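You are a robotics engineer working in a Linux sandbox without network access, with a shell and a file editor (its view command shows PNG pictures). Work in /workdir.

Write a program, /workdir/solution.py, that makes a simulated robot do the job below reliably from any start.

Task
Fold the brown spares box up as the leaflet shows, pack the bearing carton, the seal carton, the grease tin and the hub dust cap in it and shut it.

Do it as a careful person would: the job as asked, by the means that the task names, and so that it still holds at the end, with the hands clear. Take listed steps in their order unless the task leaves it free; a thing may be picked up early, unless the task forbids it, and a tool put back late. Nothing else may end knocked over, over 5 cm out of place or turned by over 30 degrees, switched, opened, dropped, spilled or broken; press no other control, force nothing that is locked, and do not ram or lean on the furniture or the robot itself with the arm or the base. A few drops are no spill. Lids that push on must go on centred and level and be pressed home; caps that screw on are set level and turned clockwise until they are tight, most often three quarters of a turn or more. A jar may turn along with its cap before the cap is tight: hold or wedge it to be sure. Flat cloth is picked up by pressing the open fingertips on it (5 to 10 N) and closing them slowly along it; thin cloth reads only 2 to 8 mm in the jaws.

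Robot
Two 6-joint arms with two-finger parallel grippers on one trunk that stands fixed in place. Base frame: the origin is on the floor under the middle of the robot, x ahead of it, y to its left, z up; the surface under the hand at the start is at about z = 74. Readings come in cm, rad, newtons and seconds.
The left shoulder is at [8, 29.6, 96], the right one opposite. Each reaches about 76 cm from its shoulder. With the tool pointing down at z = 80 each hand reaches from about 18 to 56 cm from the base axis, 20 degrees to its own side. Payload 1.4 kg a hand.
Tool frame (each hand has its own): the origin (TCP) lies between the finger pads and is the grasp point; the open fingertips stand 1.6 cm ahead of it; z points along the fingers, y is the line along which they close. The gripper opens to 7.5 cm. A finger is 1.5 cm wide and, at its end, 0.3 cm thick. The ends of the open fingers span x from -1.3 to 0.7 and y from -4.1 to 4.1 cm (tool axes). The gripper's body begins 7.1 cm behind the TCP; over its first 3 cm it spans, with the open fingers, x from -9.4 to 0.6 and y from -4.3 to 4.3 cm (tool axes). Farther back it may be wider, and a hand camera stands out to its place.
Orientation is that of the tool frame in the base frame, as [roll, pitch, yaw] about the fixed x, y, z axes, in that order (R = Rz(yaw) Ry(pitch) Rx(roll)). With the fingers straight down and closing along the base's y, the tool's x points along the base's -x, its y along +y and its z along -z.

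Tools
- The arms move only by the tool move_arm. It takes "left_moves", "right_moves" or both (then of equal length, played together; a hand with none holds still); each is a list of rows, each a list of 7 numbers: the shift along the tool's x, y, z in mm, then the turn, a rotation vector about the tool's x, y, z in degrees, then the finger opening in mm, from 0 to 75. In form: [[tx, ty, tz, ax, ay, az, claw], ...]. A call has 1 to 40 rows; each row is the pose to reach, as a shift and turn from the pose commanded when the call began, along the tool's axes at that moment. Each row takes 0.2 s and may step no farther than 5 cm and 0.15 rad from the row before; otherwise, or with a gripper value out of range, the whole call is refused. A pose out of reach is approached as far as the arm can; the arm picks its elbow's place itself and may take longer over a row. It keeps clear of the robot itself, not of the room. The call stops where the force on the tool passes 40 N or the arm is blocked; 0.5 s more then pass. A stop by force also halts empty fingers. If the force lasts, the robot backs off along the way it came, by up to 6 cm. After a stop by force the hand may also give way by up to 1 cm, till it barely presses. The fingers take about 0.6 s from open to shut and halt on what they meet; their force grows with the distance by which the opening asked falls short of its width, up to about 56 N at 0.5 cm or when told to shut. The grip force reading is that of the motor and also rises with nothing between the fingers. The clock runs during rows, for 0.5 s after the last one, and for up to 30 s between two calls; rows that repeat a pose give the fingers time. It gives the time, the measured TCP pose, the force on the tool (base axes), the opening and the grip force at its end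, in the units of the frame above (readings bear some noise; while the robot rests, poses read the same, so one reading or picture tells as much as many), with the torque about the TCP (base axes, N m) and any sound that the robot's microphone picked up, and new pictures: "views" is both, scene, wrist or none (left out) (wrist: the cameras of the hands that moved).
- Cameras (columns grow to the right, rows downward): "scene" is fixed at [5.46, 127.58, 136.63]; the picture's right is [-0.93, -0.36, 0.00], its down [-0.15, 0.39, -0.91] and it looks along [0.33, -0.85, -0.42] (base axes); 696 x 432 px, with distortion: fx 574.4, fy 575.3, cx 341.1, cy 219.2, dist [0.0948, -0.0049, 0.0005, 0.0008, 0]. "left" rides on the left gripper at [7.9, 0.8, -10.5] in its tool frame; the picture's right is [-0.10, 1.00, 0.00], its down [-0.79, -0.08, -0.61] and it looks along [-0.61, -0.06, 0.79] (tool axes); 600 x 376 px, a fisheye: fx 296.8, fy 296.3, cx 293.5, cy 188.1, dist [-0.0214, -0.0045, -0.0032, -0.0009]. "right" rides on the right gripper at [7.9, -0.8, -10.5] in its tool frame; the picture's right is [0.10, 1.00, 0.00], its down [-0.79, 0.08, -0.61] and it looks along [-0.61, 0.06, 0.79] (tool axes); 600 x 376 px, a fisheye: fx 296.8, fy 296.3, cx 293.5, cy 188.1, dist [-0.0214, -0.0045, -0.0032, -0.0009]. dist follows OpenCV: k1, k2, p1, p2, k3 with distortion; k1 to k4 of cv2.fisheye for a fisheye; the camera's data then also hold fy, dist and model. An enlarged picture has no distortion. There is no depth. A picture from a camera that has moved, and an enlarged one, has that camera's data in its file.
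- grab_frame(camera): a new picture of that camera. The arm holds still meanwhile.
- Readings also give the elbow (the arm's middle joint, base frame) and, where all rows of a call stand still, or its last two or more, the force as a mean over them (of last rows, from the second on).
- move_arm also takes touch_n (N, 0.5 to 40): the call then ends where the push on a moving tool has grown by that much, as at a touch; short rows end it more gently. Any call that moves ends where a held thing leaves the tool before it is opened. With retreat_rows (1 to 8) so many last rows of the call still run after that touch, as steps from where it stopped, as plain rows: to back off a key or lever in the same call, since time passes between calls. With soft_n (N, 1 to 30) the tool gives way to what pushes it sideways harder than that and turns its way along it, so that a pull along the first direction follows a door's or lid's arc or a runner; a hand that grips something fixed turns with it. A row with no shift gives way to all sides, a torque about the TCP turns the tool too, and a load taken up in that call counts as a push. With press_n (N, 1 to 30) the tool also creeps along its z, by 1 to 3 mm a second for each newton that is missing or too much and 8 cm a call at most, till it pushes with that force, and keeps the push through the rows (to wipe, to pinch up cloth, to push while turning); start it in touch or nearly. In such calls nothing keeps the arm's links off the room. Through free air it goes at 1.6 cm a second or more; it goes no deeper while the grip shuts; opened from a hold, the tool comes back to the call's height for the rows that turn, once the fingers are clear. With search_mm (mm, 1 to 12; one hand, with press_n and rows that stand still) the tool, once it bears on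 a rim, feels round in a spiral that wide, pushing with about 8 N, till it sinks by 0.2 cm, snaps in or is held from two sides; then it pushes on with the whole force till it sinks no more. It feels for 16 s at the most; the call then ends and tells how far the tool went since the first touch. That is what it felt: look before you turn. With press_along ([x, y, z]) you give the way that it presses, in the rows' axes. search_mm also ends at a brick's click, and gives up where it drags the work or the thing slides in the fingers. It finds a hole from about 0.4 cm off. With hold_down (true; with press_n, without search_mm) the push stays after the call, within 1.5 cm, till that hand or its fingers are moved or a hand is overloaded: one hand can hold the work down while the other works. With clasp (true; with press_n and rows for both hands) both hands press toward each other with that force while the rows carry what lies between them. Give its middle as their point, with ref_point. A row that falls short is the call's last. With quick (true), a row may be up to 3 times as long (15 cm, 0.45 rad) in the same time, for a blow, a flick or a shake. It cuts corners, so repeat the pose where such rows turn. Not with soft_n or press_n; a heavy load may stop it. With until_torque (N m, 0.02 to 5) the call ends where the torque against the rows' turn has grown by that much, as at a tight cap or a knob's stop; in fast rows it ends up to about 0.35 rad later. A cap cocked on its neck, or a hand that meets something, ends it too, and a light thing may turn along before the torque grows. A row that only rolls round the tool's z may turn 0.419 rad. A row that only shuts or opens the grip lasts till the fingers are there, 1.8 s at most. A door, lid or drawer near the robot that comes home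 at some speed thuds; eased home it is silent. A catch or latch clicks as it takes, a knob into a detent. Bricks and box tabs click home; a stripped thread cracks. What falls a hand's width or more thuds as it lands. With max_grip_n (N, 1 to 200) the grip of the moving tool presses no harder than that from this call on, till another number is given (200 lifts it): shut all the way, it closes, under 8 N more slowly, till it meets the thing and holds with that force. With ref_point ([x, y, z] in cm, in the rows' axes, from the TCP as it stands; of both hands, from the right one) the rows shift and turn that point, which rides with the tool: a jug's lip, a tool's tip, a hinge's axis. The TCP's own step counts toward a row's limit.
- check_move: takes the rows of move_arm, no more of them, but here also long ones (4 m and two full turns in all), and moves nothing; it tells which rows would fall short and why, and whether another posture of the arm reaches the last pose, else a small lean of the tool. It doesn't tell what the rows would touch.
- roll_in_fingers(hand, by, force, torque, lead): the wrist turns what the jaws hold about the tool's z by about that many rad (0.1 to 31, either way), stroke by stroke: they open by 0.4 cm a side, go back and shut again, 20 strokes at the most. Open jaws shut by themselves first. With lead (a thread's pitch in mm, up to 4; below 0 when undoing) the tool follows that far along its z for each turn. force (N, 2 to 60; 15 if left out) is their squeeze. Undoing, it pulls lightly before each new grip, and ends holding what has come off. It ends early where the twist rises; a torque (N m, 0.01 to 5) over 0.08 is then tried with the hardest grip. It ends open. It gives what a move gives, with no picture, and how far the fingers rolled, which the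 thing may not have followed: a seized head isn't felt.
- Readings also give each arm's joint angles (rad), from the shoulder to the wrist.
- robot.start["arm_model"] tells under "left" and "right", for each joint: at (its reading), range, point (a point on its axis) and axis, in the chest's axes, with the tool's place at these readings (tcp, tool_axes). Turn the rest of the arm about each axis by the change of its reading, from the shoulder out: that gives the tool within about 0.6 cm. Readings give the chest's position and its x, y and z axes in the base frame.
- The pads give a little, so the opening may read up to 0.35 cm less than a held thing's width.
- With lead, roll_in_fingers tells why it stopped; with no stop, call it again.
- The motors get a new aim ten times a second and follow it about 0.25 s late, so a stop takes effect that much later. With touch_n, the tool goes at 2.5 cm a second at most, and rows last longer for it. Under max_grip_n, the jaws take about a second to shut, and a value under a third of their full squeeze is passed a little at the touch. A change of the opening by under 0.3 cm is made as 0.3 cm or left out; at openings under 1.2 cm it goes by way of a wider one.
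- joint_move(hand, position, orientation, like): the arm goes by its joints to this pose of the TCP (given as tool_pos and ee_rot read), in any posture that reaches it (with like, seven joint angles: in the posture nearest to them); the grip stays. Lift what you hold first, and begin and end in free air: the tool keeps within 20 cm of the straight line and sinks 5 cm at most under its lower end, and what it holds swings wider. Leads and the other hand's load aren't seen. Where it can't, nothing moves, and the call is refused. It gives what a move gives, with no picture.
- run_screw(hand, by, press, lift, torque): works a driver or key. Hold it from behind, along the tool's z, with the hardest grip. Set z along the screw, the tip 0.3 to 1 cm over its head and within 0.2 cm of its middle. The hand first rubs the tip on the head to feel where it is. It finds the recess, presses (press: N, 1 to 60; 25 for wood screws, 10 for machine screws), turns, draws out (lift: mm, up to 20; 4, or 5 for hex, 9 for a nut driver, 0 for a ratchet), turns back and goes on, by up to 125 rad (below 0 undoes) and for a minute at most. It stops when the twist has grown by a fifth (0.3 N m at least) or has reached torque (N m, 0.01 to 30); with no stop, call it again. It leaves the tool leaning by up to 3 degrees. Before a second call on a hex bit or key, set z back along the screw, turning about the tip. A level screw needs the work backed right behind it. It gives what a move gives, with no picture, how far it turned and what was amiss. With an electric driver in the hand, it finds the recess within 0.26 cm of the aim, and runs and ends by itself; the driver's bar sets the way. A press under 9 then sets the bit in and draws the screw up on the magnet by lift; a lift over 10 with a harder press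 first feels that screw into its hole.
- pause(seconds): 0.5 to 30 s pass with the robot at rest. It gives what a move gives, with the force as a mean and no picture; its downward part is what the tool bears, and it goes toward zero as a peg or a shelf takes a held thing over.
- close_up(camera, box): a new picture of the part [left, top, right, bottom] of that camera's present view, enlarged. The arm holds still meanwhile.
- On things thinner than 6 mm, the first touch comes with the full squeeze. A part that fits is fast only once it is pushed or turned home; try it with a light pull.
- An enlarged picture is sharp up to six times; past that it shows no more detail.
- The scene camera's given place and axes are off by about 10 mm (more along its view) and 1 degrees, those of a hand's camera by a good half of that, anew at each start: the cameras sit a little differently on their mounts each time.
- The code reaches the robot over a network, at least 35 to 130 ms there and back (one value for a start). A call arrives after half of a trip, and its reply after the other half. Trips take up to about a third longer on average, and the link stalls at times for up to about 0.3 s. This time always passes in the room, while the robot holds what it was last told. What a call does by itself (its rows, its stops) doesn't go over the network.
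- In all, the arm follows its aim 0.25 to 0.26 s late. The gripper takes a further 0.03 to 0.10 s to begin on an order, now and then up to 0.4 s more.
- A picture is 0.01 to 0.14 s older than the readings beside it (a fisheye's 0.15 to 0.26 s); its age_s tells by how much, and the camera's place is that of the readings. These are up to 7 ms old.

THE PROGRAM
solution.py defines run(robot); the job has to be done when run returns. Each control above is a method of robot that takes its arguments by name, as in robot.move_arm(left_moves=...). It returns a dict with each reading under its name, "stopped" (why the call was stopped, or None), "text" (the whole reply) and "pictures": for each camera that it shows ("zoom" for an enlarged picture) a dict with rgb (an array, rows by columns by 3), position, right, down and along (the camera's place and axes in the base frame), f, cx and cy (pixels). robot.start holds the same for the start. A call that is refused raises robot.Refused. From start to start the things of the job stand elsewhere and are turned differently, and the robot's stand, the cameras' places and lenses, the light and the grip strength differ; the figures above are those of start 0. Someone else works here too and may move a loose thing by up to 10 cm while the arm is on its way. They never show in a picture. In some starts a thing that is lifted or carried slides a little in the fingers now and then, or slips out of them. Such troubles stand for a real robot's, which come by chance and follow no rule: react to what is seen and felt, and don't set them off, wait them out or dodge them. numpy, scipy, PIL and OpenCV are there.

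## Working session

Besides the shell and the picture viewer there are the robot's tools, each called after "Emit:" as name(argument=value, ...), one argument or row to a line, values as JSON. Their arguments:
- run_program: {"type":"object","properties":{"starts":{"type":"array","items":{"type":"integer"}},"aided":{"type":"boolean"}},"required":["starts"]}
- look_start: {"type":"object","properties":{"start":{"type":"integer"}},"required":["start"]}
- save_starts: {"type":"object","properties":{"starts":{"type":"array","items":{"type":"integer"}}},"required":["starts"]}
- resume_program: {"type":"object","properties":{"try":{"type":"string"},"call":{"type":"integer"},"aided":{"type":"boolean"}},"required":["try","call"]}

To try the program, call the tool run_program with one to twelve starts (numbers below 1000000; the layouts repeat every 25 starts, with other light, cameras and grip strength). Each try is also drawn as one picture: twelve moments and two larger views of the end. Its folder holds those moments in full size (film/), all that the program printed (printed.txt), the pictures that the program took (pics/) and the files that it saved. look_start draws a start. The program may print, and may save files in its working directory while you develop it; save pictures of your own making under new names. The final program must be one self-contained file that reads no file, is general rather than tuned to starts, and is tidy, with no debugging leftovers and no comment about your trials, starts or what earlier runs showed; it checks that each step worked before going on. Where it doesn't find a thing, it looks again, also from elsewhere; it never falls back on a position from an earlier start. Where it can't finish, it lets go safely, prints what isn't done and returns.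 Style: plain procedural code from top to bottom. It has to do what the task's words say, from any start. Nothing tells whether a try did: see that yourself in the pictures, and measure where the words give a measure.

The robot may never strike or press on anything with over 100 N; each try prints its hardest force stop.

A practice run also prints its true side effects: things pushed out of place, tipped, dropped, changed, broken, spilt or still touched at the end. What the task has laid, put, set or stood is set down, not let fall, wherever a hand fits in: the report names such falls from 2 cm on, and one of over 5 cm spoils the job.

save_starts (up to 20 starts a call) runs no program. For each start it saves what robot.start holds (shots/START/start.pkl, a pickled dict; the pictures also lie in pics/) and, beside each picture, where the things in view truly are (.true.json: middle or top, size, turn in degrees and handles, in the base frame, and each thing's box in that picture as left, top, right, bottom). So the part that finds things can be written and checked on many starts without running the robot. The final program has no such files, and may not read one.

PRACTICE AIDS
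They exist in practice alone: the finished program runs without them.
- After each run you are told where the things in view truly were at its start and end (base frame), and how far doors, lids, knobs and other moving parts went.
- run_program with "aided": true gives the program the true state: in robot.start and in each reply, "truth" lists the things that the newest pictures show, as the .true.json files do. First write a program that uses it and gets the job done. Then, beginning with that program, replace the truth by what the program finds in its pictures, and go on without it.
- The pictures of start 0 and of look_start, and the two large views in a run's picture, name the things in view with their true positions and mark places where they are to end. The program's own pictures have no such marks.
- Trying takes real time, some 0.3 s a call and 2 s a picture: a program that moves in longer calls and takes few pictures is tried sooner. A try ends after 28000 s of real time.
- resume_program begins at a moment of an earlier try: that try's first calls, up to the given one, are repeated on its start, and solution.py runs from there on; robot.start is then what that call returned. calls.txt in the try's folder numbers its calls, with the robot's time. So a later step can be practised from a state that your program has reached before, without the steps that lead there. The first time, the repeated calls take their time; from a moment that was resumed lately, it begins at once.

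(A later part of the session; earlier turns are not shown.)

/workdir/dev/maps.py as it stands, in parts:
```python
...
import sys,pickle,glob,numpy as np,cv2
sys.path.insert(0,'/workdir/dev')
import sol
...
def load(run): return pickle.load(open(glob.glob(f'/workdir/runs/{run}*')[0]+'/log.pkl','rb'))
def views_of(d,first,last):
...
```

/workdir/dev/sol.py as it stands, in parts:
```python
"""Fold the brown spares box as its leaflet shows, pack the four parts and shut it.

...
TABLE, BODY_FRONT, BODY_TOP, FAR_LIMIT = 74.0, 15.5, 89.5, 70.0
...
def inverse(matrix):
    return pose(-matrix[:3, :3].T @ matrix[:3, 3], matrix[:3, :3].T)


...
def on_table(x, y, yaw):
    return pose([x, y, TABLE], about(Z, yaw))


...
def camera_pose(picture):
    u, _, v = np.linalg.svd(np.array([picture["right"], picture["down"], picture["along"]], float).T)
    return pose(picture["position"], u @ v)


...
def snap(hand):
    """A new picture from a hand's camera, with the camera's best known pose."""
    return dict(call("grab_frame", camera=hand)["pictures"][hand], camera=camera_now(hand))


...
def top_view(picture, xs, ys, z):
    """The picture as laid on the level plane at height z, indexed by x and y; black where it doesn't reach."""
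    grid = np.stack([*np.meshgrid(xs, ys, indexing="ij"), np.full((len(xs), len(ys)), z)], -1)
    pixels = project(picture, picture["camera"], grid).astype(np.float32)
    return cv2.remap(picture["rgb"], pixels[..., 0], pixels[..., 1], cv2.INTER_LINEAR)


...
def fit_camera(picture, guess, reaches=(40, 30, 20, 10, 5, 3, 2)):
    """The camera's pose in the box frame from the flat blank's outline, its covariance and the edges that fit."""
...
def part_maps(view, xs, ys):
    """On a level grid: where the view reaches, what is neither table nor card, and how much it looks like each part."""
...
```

View /tmp/a.png

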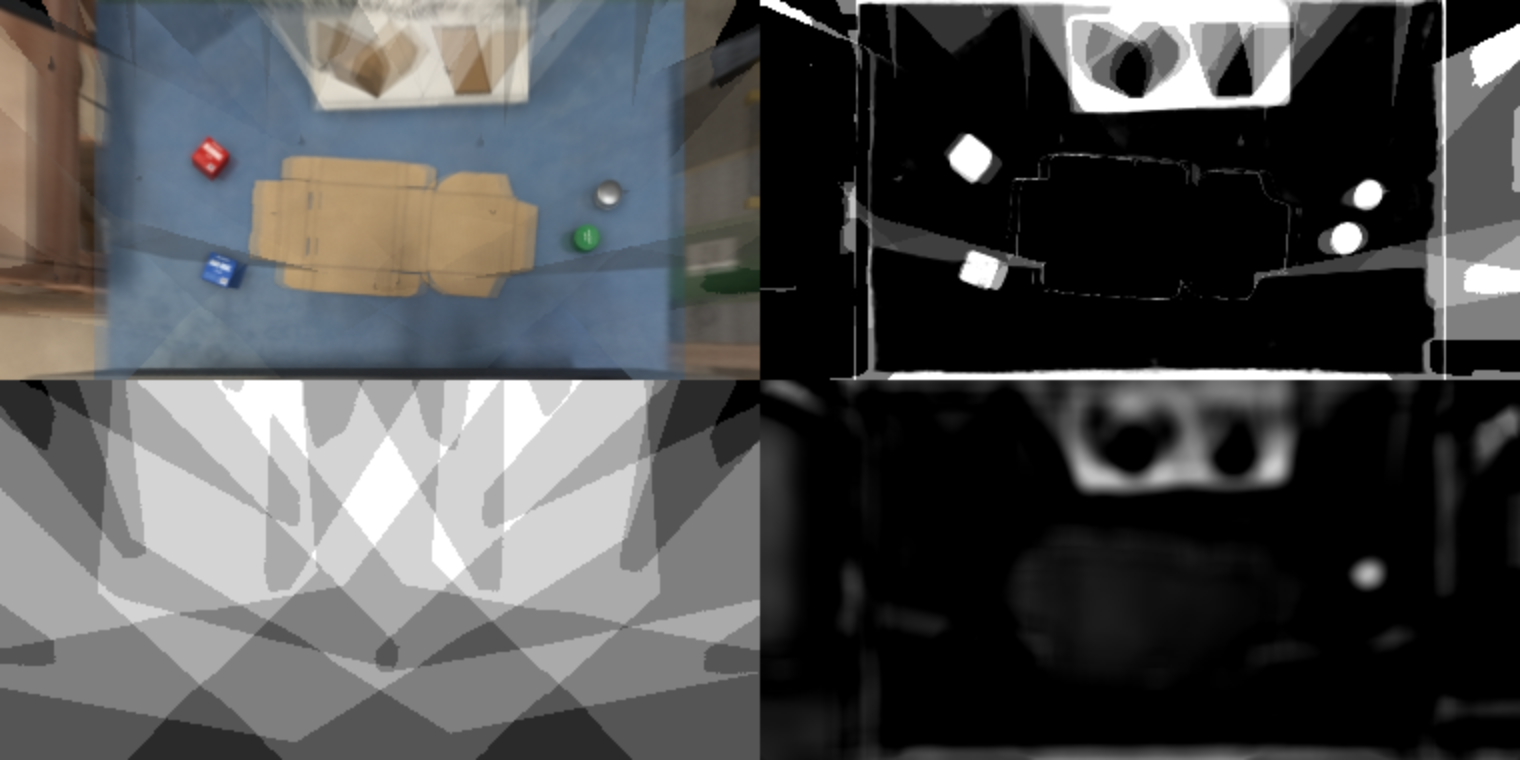

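```bash
cd /workdir && cat > /tmp/m.py <<'EOF'
import sys,pickle,numpy as np,cv2
sys.path.insert(0,'/workdir/dev')
from sol import *
ims=[]
xs,ys=np.arange(10,95,0.5),np.arange(-80,80,0.5)
for s in range(25):
    st=pickle.load(open(f'/workdir/shots/{s}/start.pkl','rb')); p=st['pictures']['scene']
    im=top_view(dict(p,camera=camera_pose(p)),xs,ys,TABLE)[::-1,::-1].copy()
    for y in (48,-48): cv2.line(im,(int((80-y)*2),0),(int((80-y)*2),170),(255,255,0),1)
    cv2.line(im,(0,int((95-70)*2)),(320,int((95-70)*2)),(255,0,255),1)
    cv2.putText(im,str(s),(3,14),0,0.5,(255,255,0),1); ims.append(im)
o=np.vstack([np.hstack(ims[i:i+5]) for i in range(0,25,5)])
cv2.imwrite('/tmp/a.png',o[...,::-1])
EOF
python3 /tmp/m.py; for s in $(seq 0 24); do echo "== $s $(tail -1 /tmp/dry/$s.txt)"; grep -v "let_go.*raise_front" /tmp/dry/$s.txt | grep -E '!|Trying|Not fin|route|Error|grip .* -[0-9.]+ -?[0-9]+ [0-9]+$' | head -5; done
```

```text
== 0 calls 312 t 954 cpu 35
== 1 calls 322 t 963 cpu 35
== 2 calls 322 t 976 cpu 33
  ! no viewpoint right
  ! come_over:1065 pinch_up:1170 {'slack': (0.01, 'l J3 row16/17')}
== 3 calls 324 t 971 cpu 33
== 4 calls 323 t 961 cpu 32
  ! no viewpoint right
  ! come_over:1065 pinch_up:1170 {'slack': (-0.09, 'r J3 row15/18')}
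== 5 calls 321 t 963 cpu 31
  ! no viewpoint right
== 6 calls 323 t 979 cpu 33
== 7 calls 313 t 960 cpu 37
  ! no viewpoint left
  ! come_over:1065 pinch_up:1170 {'slack': (0.01, 'l J3 row14/17')}
== 8 calls 322 t 962 cpu 41
== 9 calls 322 t 954 cpu 40
  ! no viewpoint right
  ! come_over:1065 pinch_up:1170 {'slack': (-0.02, 'l J3 row14/17')}
== 10 calls 304 t 913 cpu 37
== 11 calls 324 t 967 cpu 39
== 12 calls 326 t 980 cpu 37
  grip bearing carton -6.5 -24 12
  ! no viewpoint left
== 13 calls 323 t 977 cpu 37
== 14 calls 322 t 961 cpu 38
  ! no viewpoint left
== 15 
== 16 
== 17 
== 18 
== 19 
== 20 
== 21 
== 22 
== 23 
== 24 tail: cannot open '/tmp/dry/16.txt' for reading: No such file or directory
grep: /tmp/dry/16.txt: No such file or directory
tail: cannot open '/tmp/dry/17.txt' for reading: No such file or directory
grep: /tmp/dry/17.txt: No such file or directory
tail: cannot open '/tmp/dry/18.txt' for reading: No such file or directory
grep: /tmp/dry/18.txt: No such file or directory
tail: cannot open '/tmp/dry/19.txt' for reading: No such file or directory
grep: /tmp/dry/19.txt: No such file or directory
tail: cannot open '/tmp/dry/20.txt' for reading: No such file or directory
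grep: /tmp/dry/20.txt: No such file or directory
tail: cannot open '/tmp/dry/21.txt' for reading: No such file or directory
grep: /tmp/dry/21.txt: No such file or directory
tail: cannot open '/tmp/dry/22.txt' for reading: No such file or directory
grep: /tmp/dry/22.txt: No such file or directory
tail: cannot open '/tmp/dry/23.txt' for reading: No such file or directory
grep: /tmp/dry/23.txt: No such file or directory
tail: cannot open '/tmp/dry/24.txt' for reading: No such file or directory
grep: /tmp/dry/24.txt: No such file or directory
```

View /tmp/a.png

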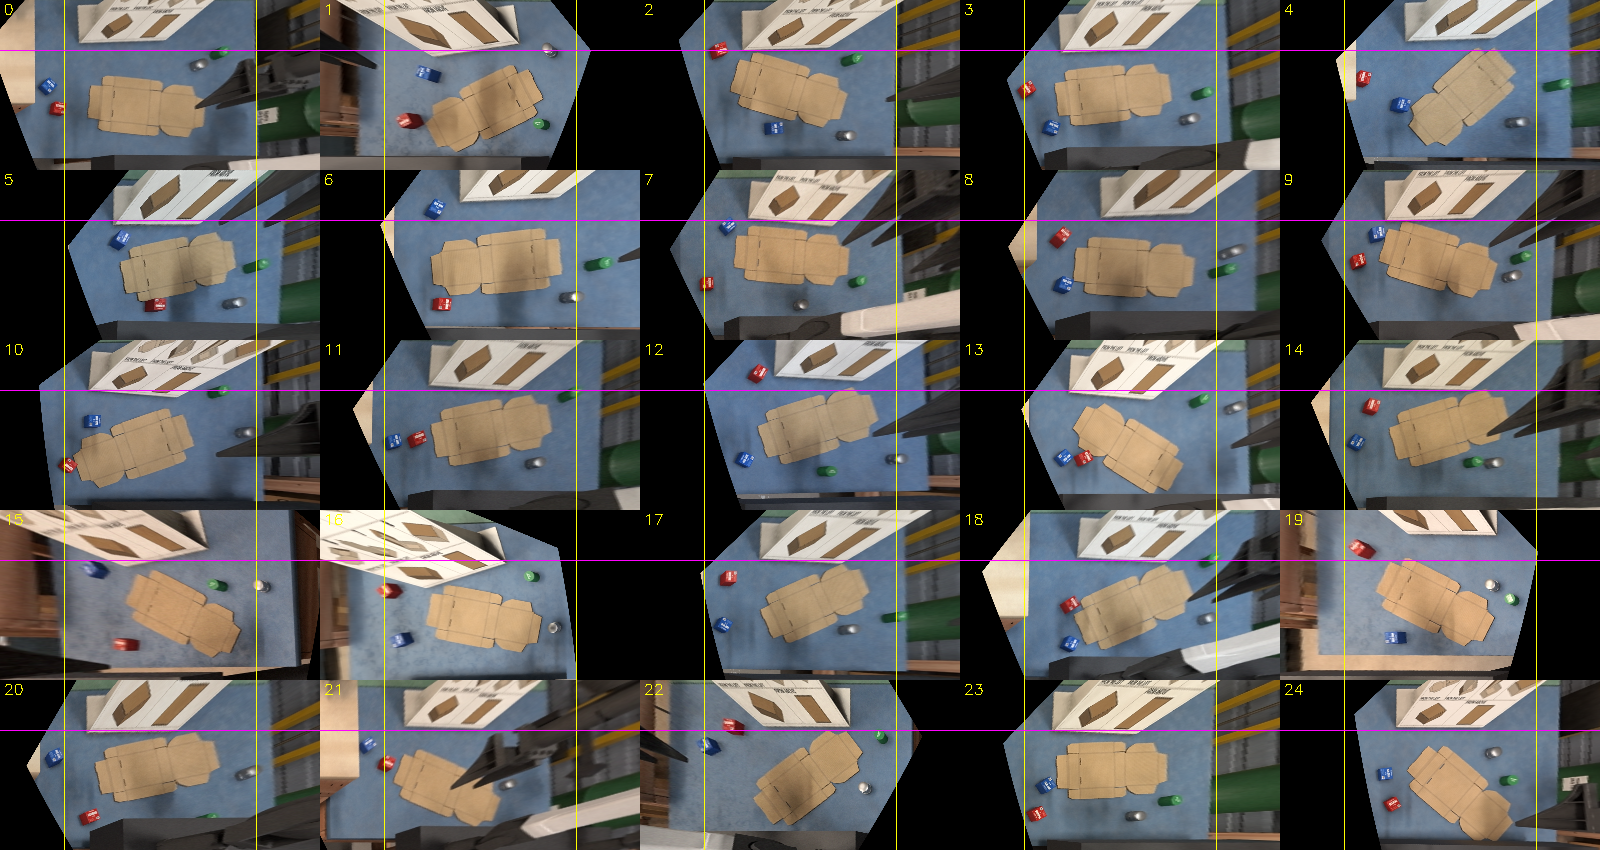

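```bash
cd /workdir && cat > /tmp/m.py <<'EOF'
import sys,pickle,numpy as np,cv2,json,glob
sys.path.insert(0,'/workdir/dev')
from sol import *
ims=[]
xs,ys=np.arange(10,95,0.5),np.arange(-80,80,0.5)
for s in range(25):
    st=pickle.load(open(f'/workdir/shots/{s}/start.pkl','rb'))
    t=json.load(open(f'/workdir/shots/{s}/pics/000_scene.true.json')); t=t['things'] if isinstance(t,dict) else t
    b=[x for x in t if x['name']=='brown spares box'][0]; F=on_table(*b['centre'][:2],b['yaw'])
    out=None; info=[]
    for c in ('scene','left','right'):
        p=st['pictures'][c]
        cam,_,n=fit_camera(p,inverse(F)@camera_pose(p))
        cam=F@cam if n>60 else camera_pose(p)
        im=top_view(dict(p,camera=cam),xs,ys,TABLE)
        info.append(n)
        if out is None: out=im
        else:
            m=(im.sum(-1)>150)&((ys>25)[None] if c=='left' else (ys<-25)[None])
            out[m]=im[m]
    im=out[::-1,::-1].copy()
    for y in (60,48,-36,-48): cv2.line(im,(int((80-y)*2),0),(int((80-y)*2),170),(255,255,0),1)
    cv2.line(im,(0,int((95-70)*2)),(320,int((95-70)*2)),(255,0,255),1)
    cv2.putText(im,f'{s} {info}',(3,14),0,0.4,(255,255,0),1); ims.append(im)
o=np.vstack([np.hstack(ims[i:i+5]) for i in range(0,25,5)])
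cv2.imwrite('/tmp/a.png',o[...,::-1])
EOF
python3 /tmp/m.py
```

```text
(no output)
```

View /tmp/a.png

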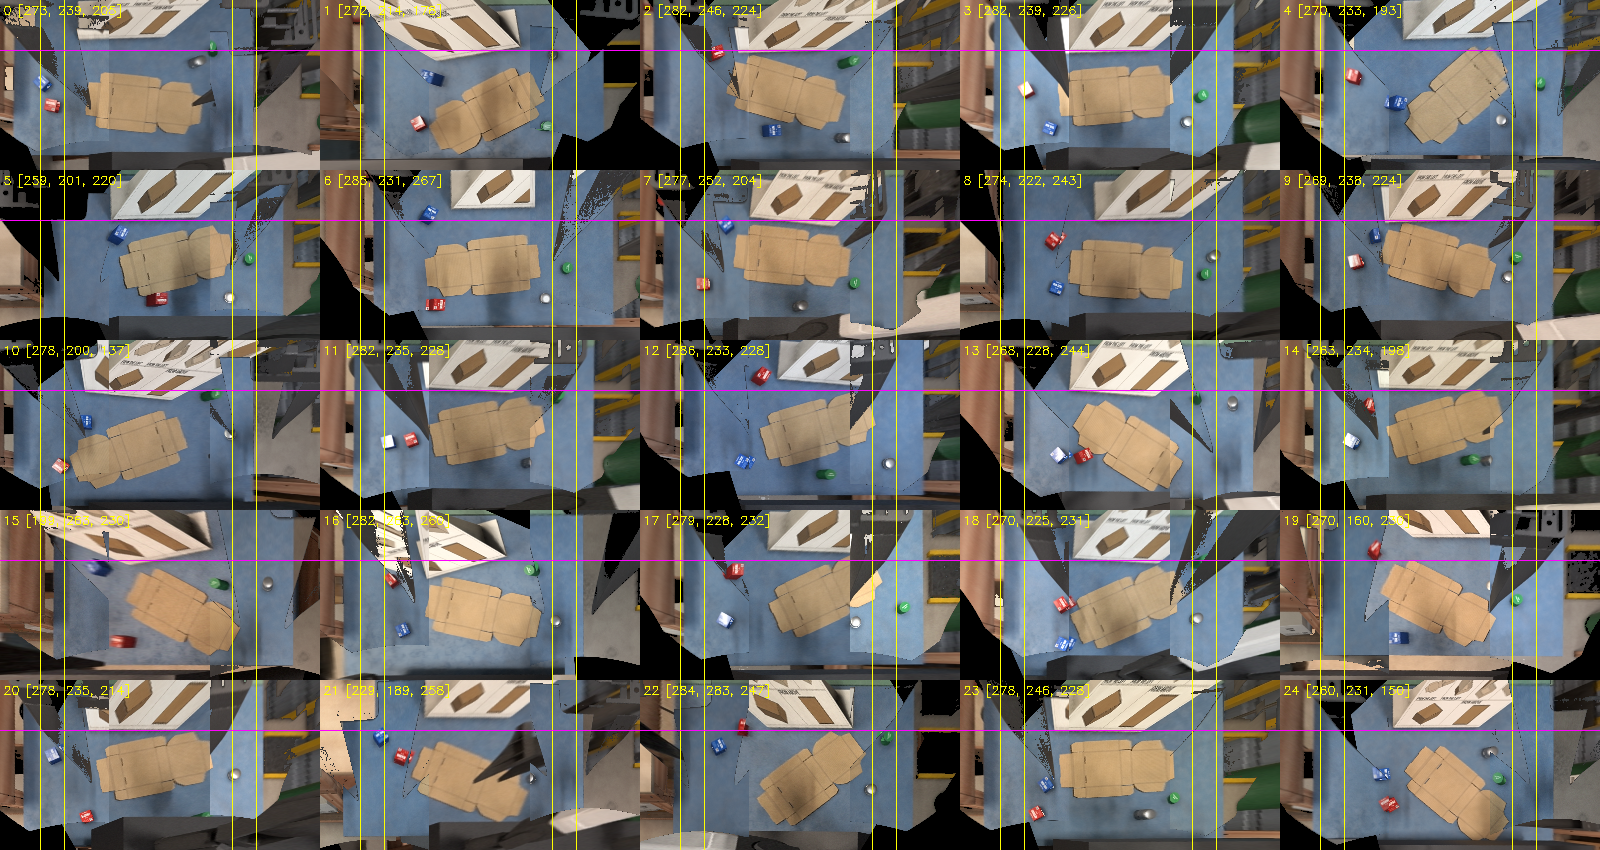

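```bash
cd /workdir && python3 -c "
import cv2,numpy as np
a=[cv2.imread(f'shots/{s}/pics/000_scene.png') for s in (19,13,15,4)]
cv2.imwrite('/tmp/a.png',np.vstack([np.hstack(a[:2]),np.hstack(a[2:])]))"
```

```text
(no output)
```

View /tmp/a.png

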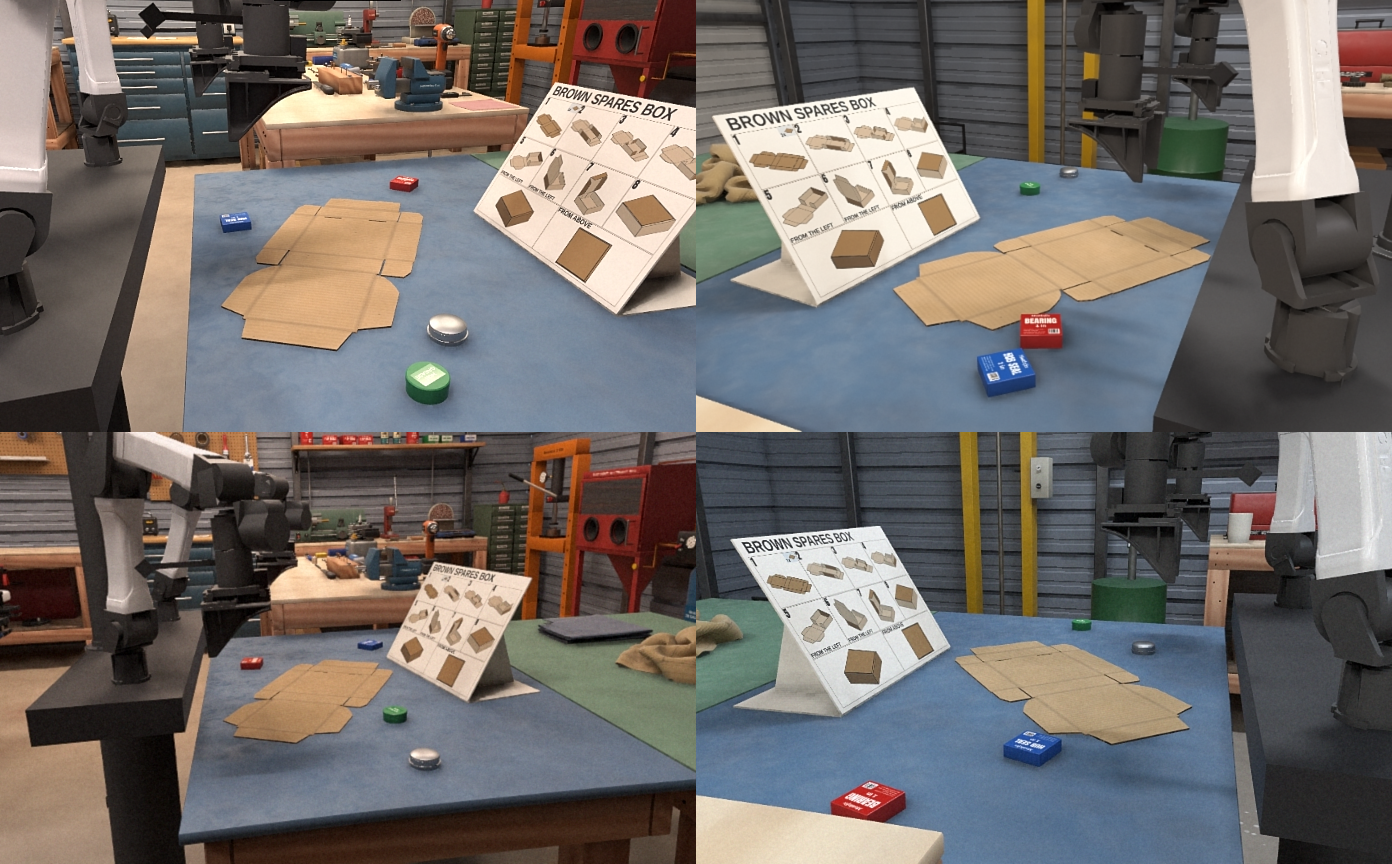

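```bash
cd /workdir && python3 - <<'EOF'
import sys; sys.path.insert(0,'dev')
from maps import *
d=load('056'); V=views_of(d,45,64)
ims=[]
for v in V[:4]:
    im=v['rgb'].copy(); im[v['free']==0]//=2; im[...,0][v['free']==0]+=100; ims.append(im)
cv2.imwrite('/tmp/a.png',np.vstack([np.hstack(ims[:2]),np.hstack(ims[2:])])[...,::-1])
EOF
```

```text
(no output)
```

View /tmp/a.png

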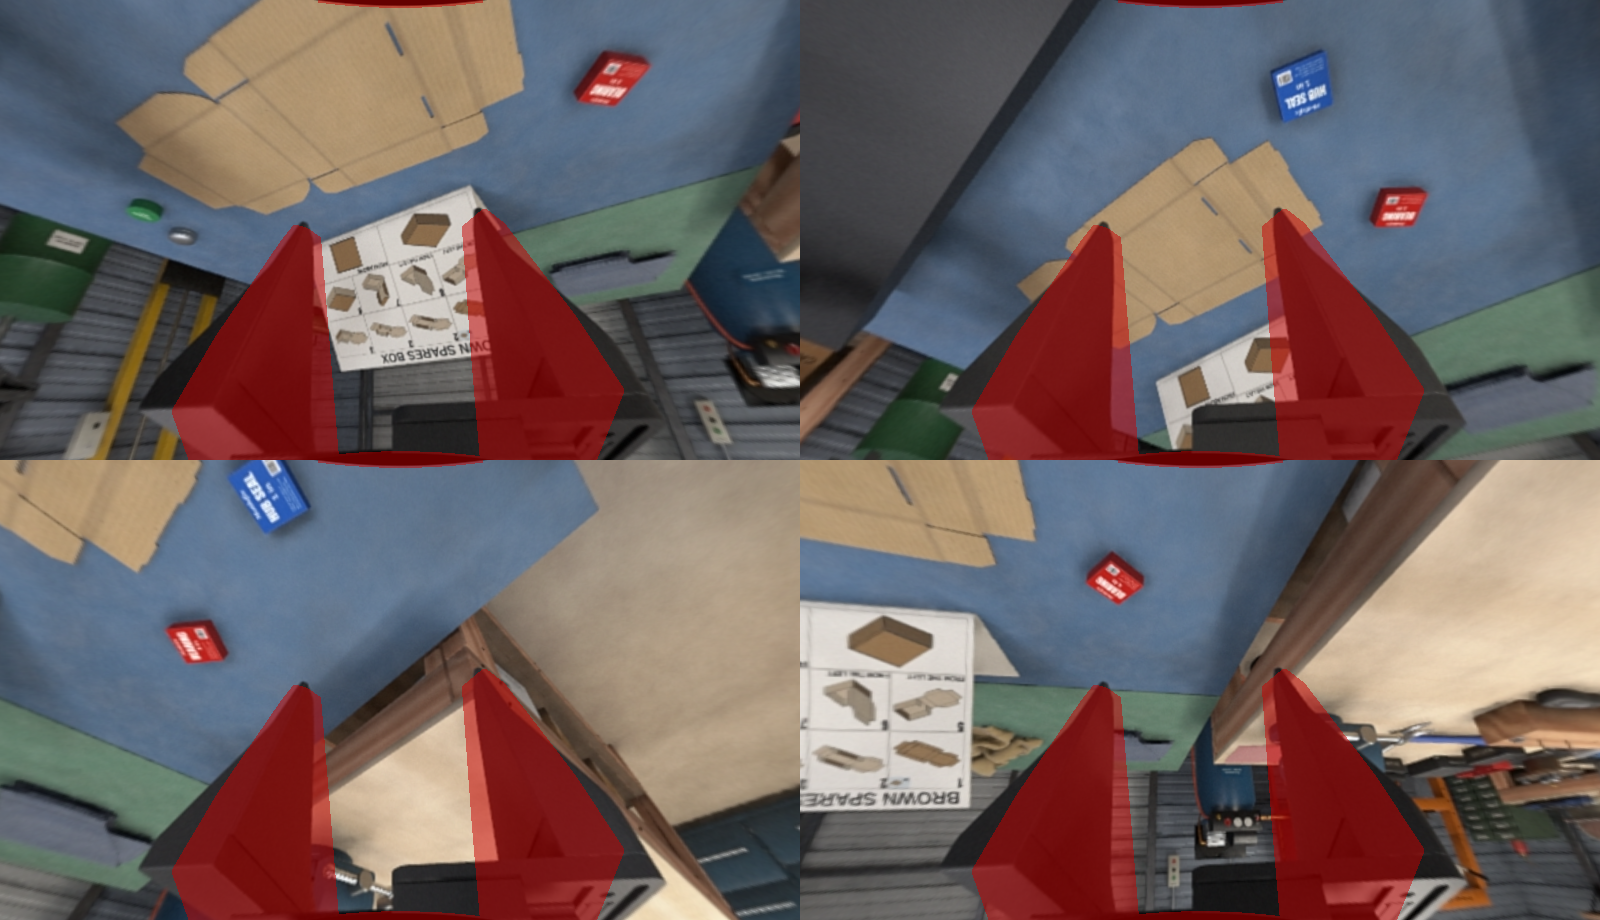

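```bash
cd /workdir && python3 - <<'EOF'
import sys; sys.path.insert(0,'dev')
from maps import *
d=load('056'); V=views_of(d,45,64)
xs, ys = np.arange(14, 90, 0.4), np.arange(-76, 76, 0.4)
ims=[]
for v in V[:8]:
    m=part_maps(v,xs,ys); im=top_view(v,xs,ys,TABLE+1.5)*m[0][...,None]; im[...,0]=np.maximum(im[...,0],255*m[1]); ims.append(im[::-1,::-1].astype(np.uint8))
cv2.imwrite('/tmp/a.png',np.vstack([np.hstack(ims[:4]),np.hstack(ims[4:])])[...,::-1])
EOF
```

```text
(no output)
```

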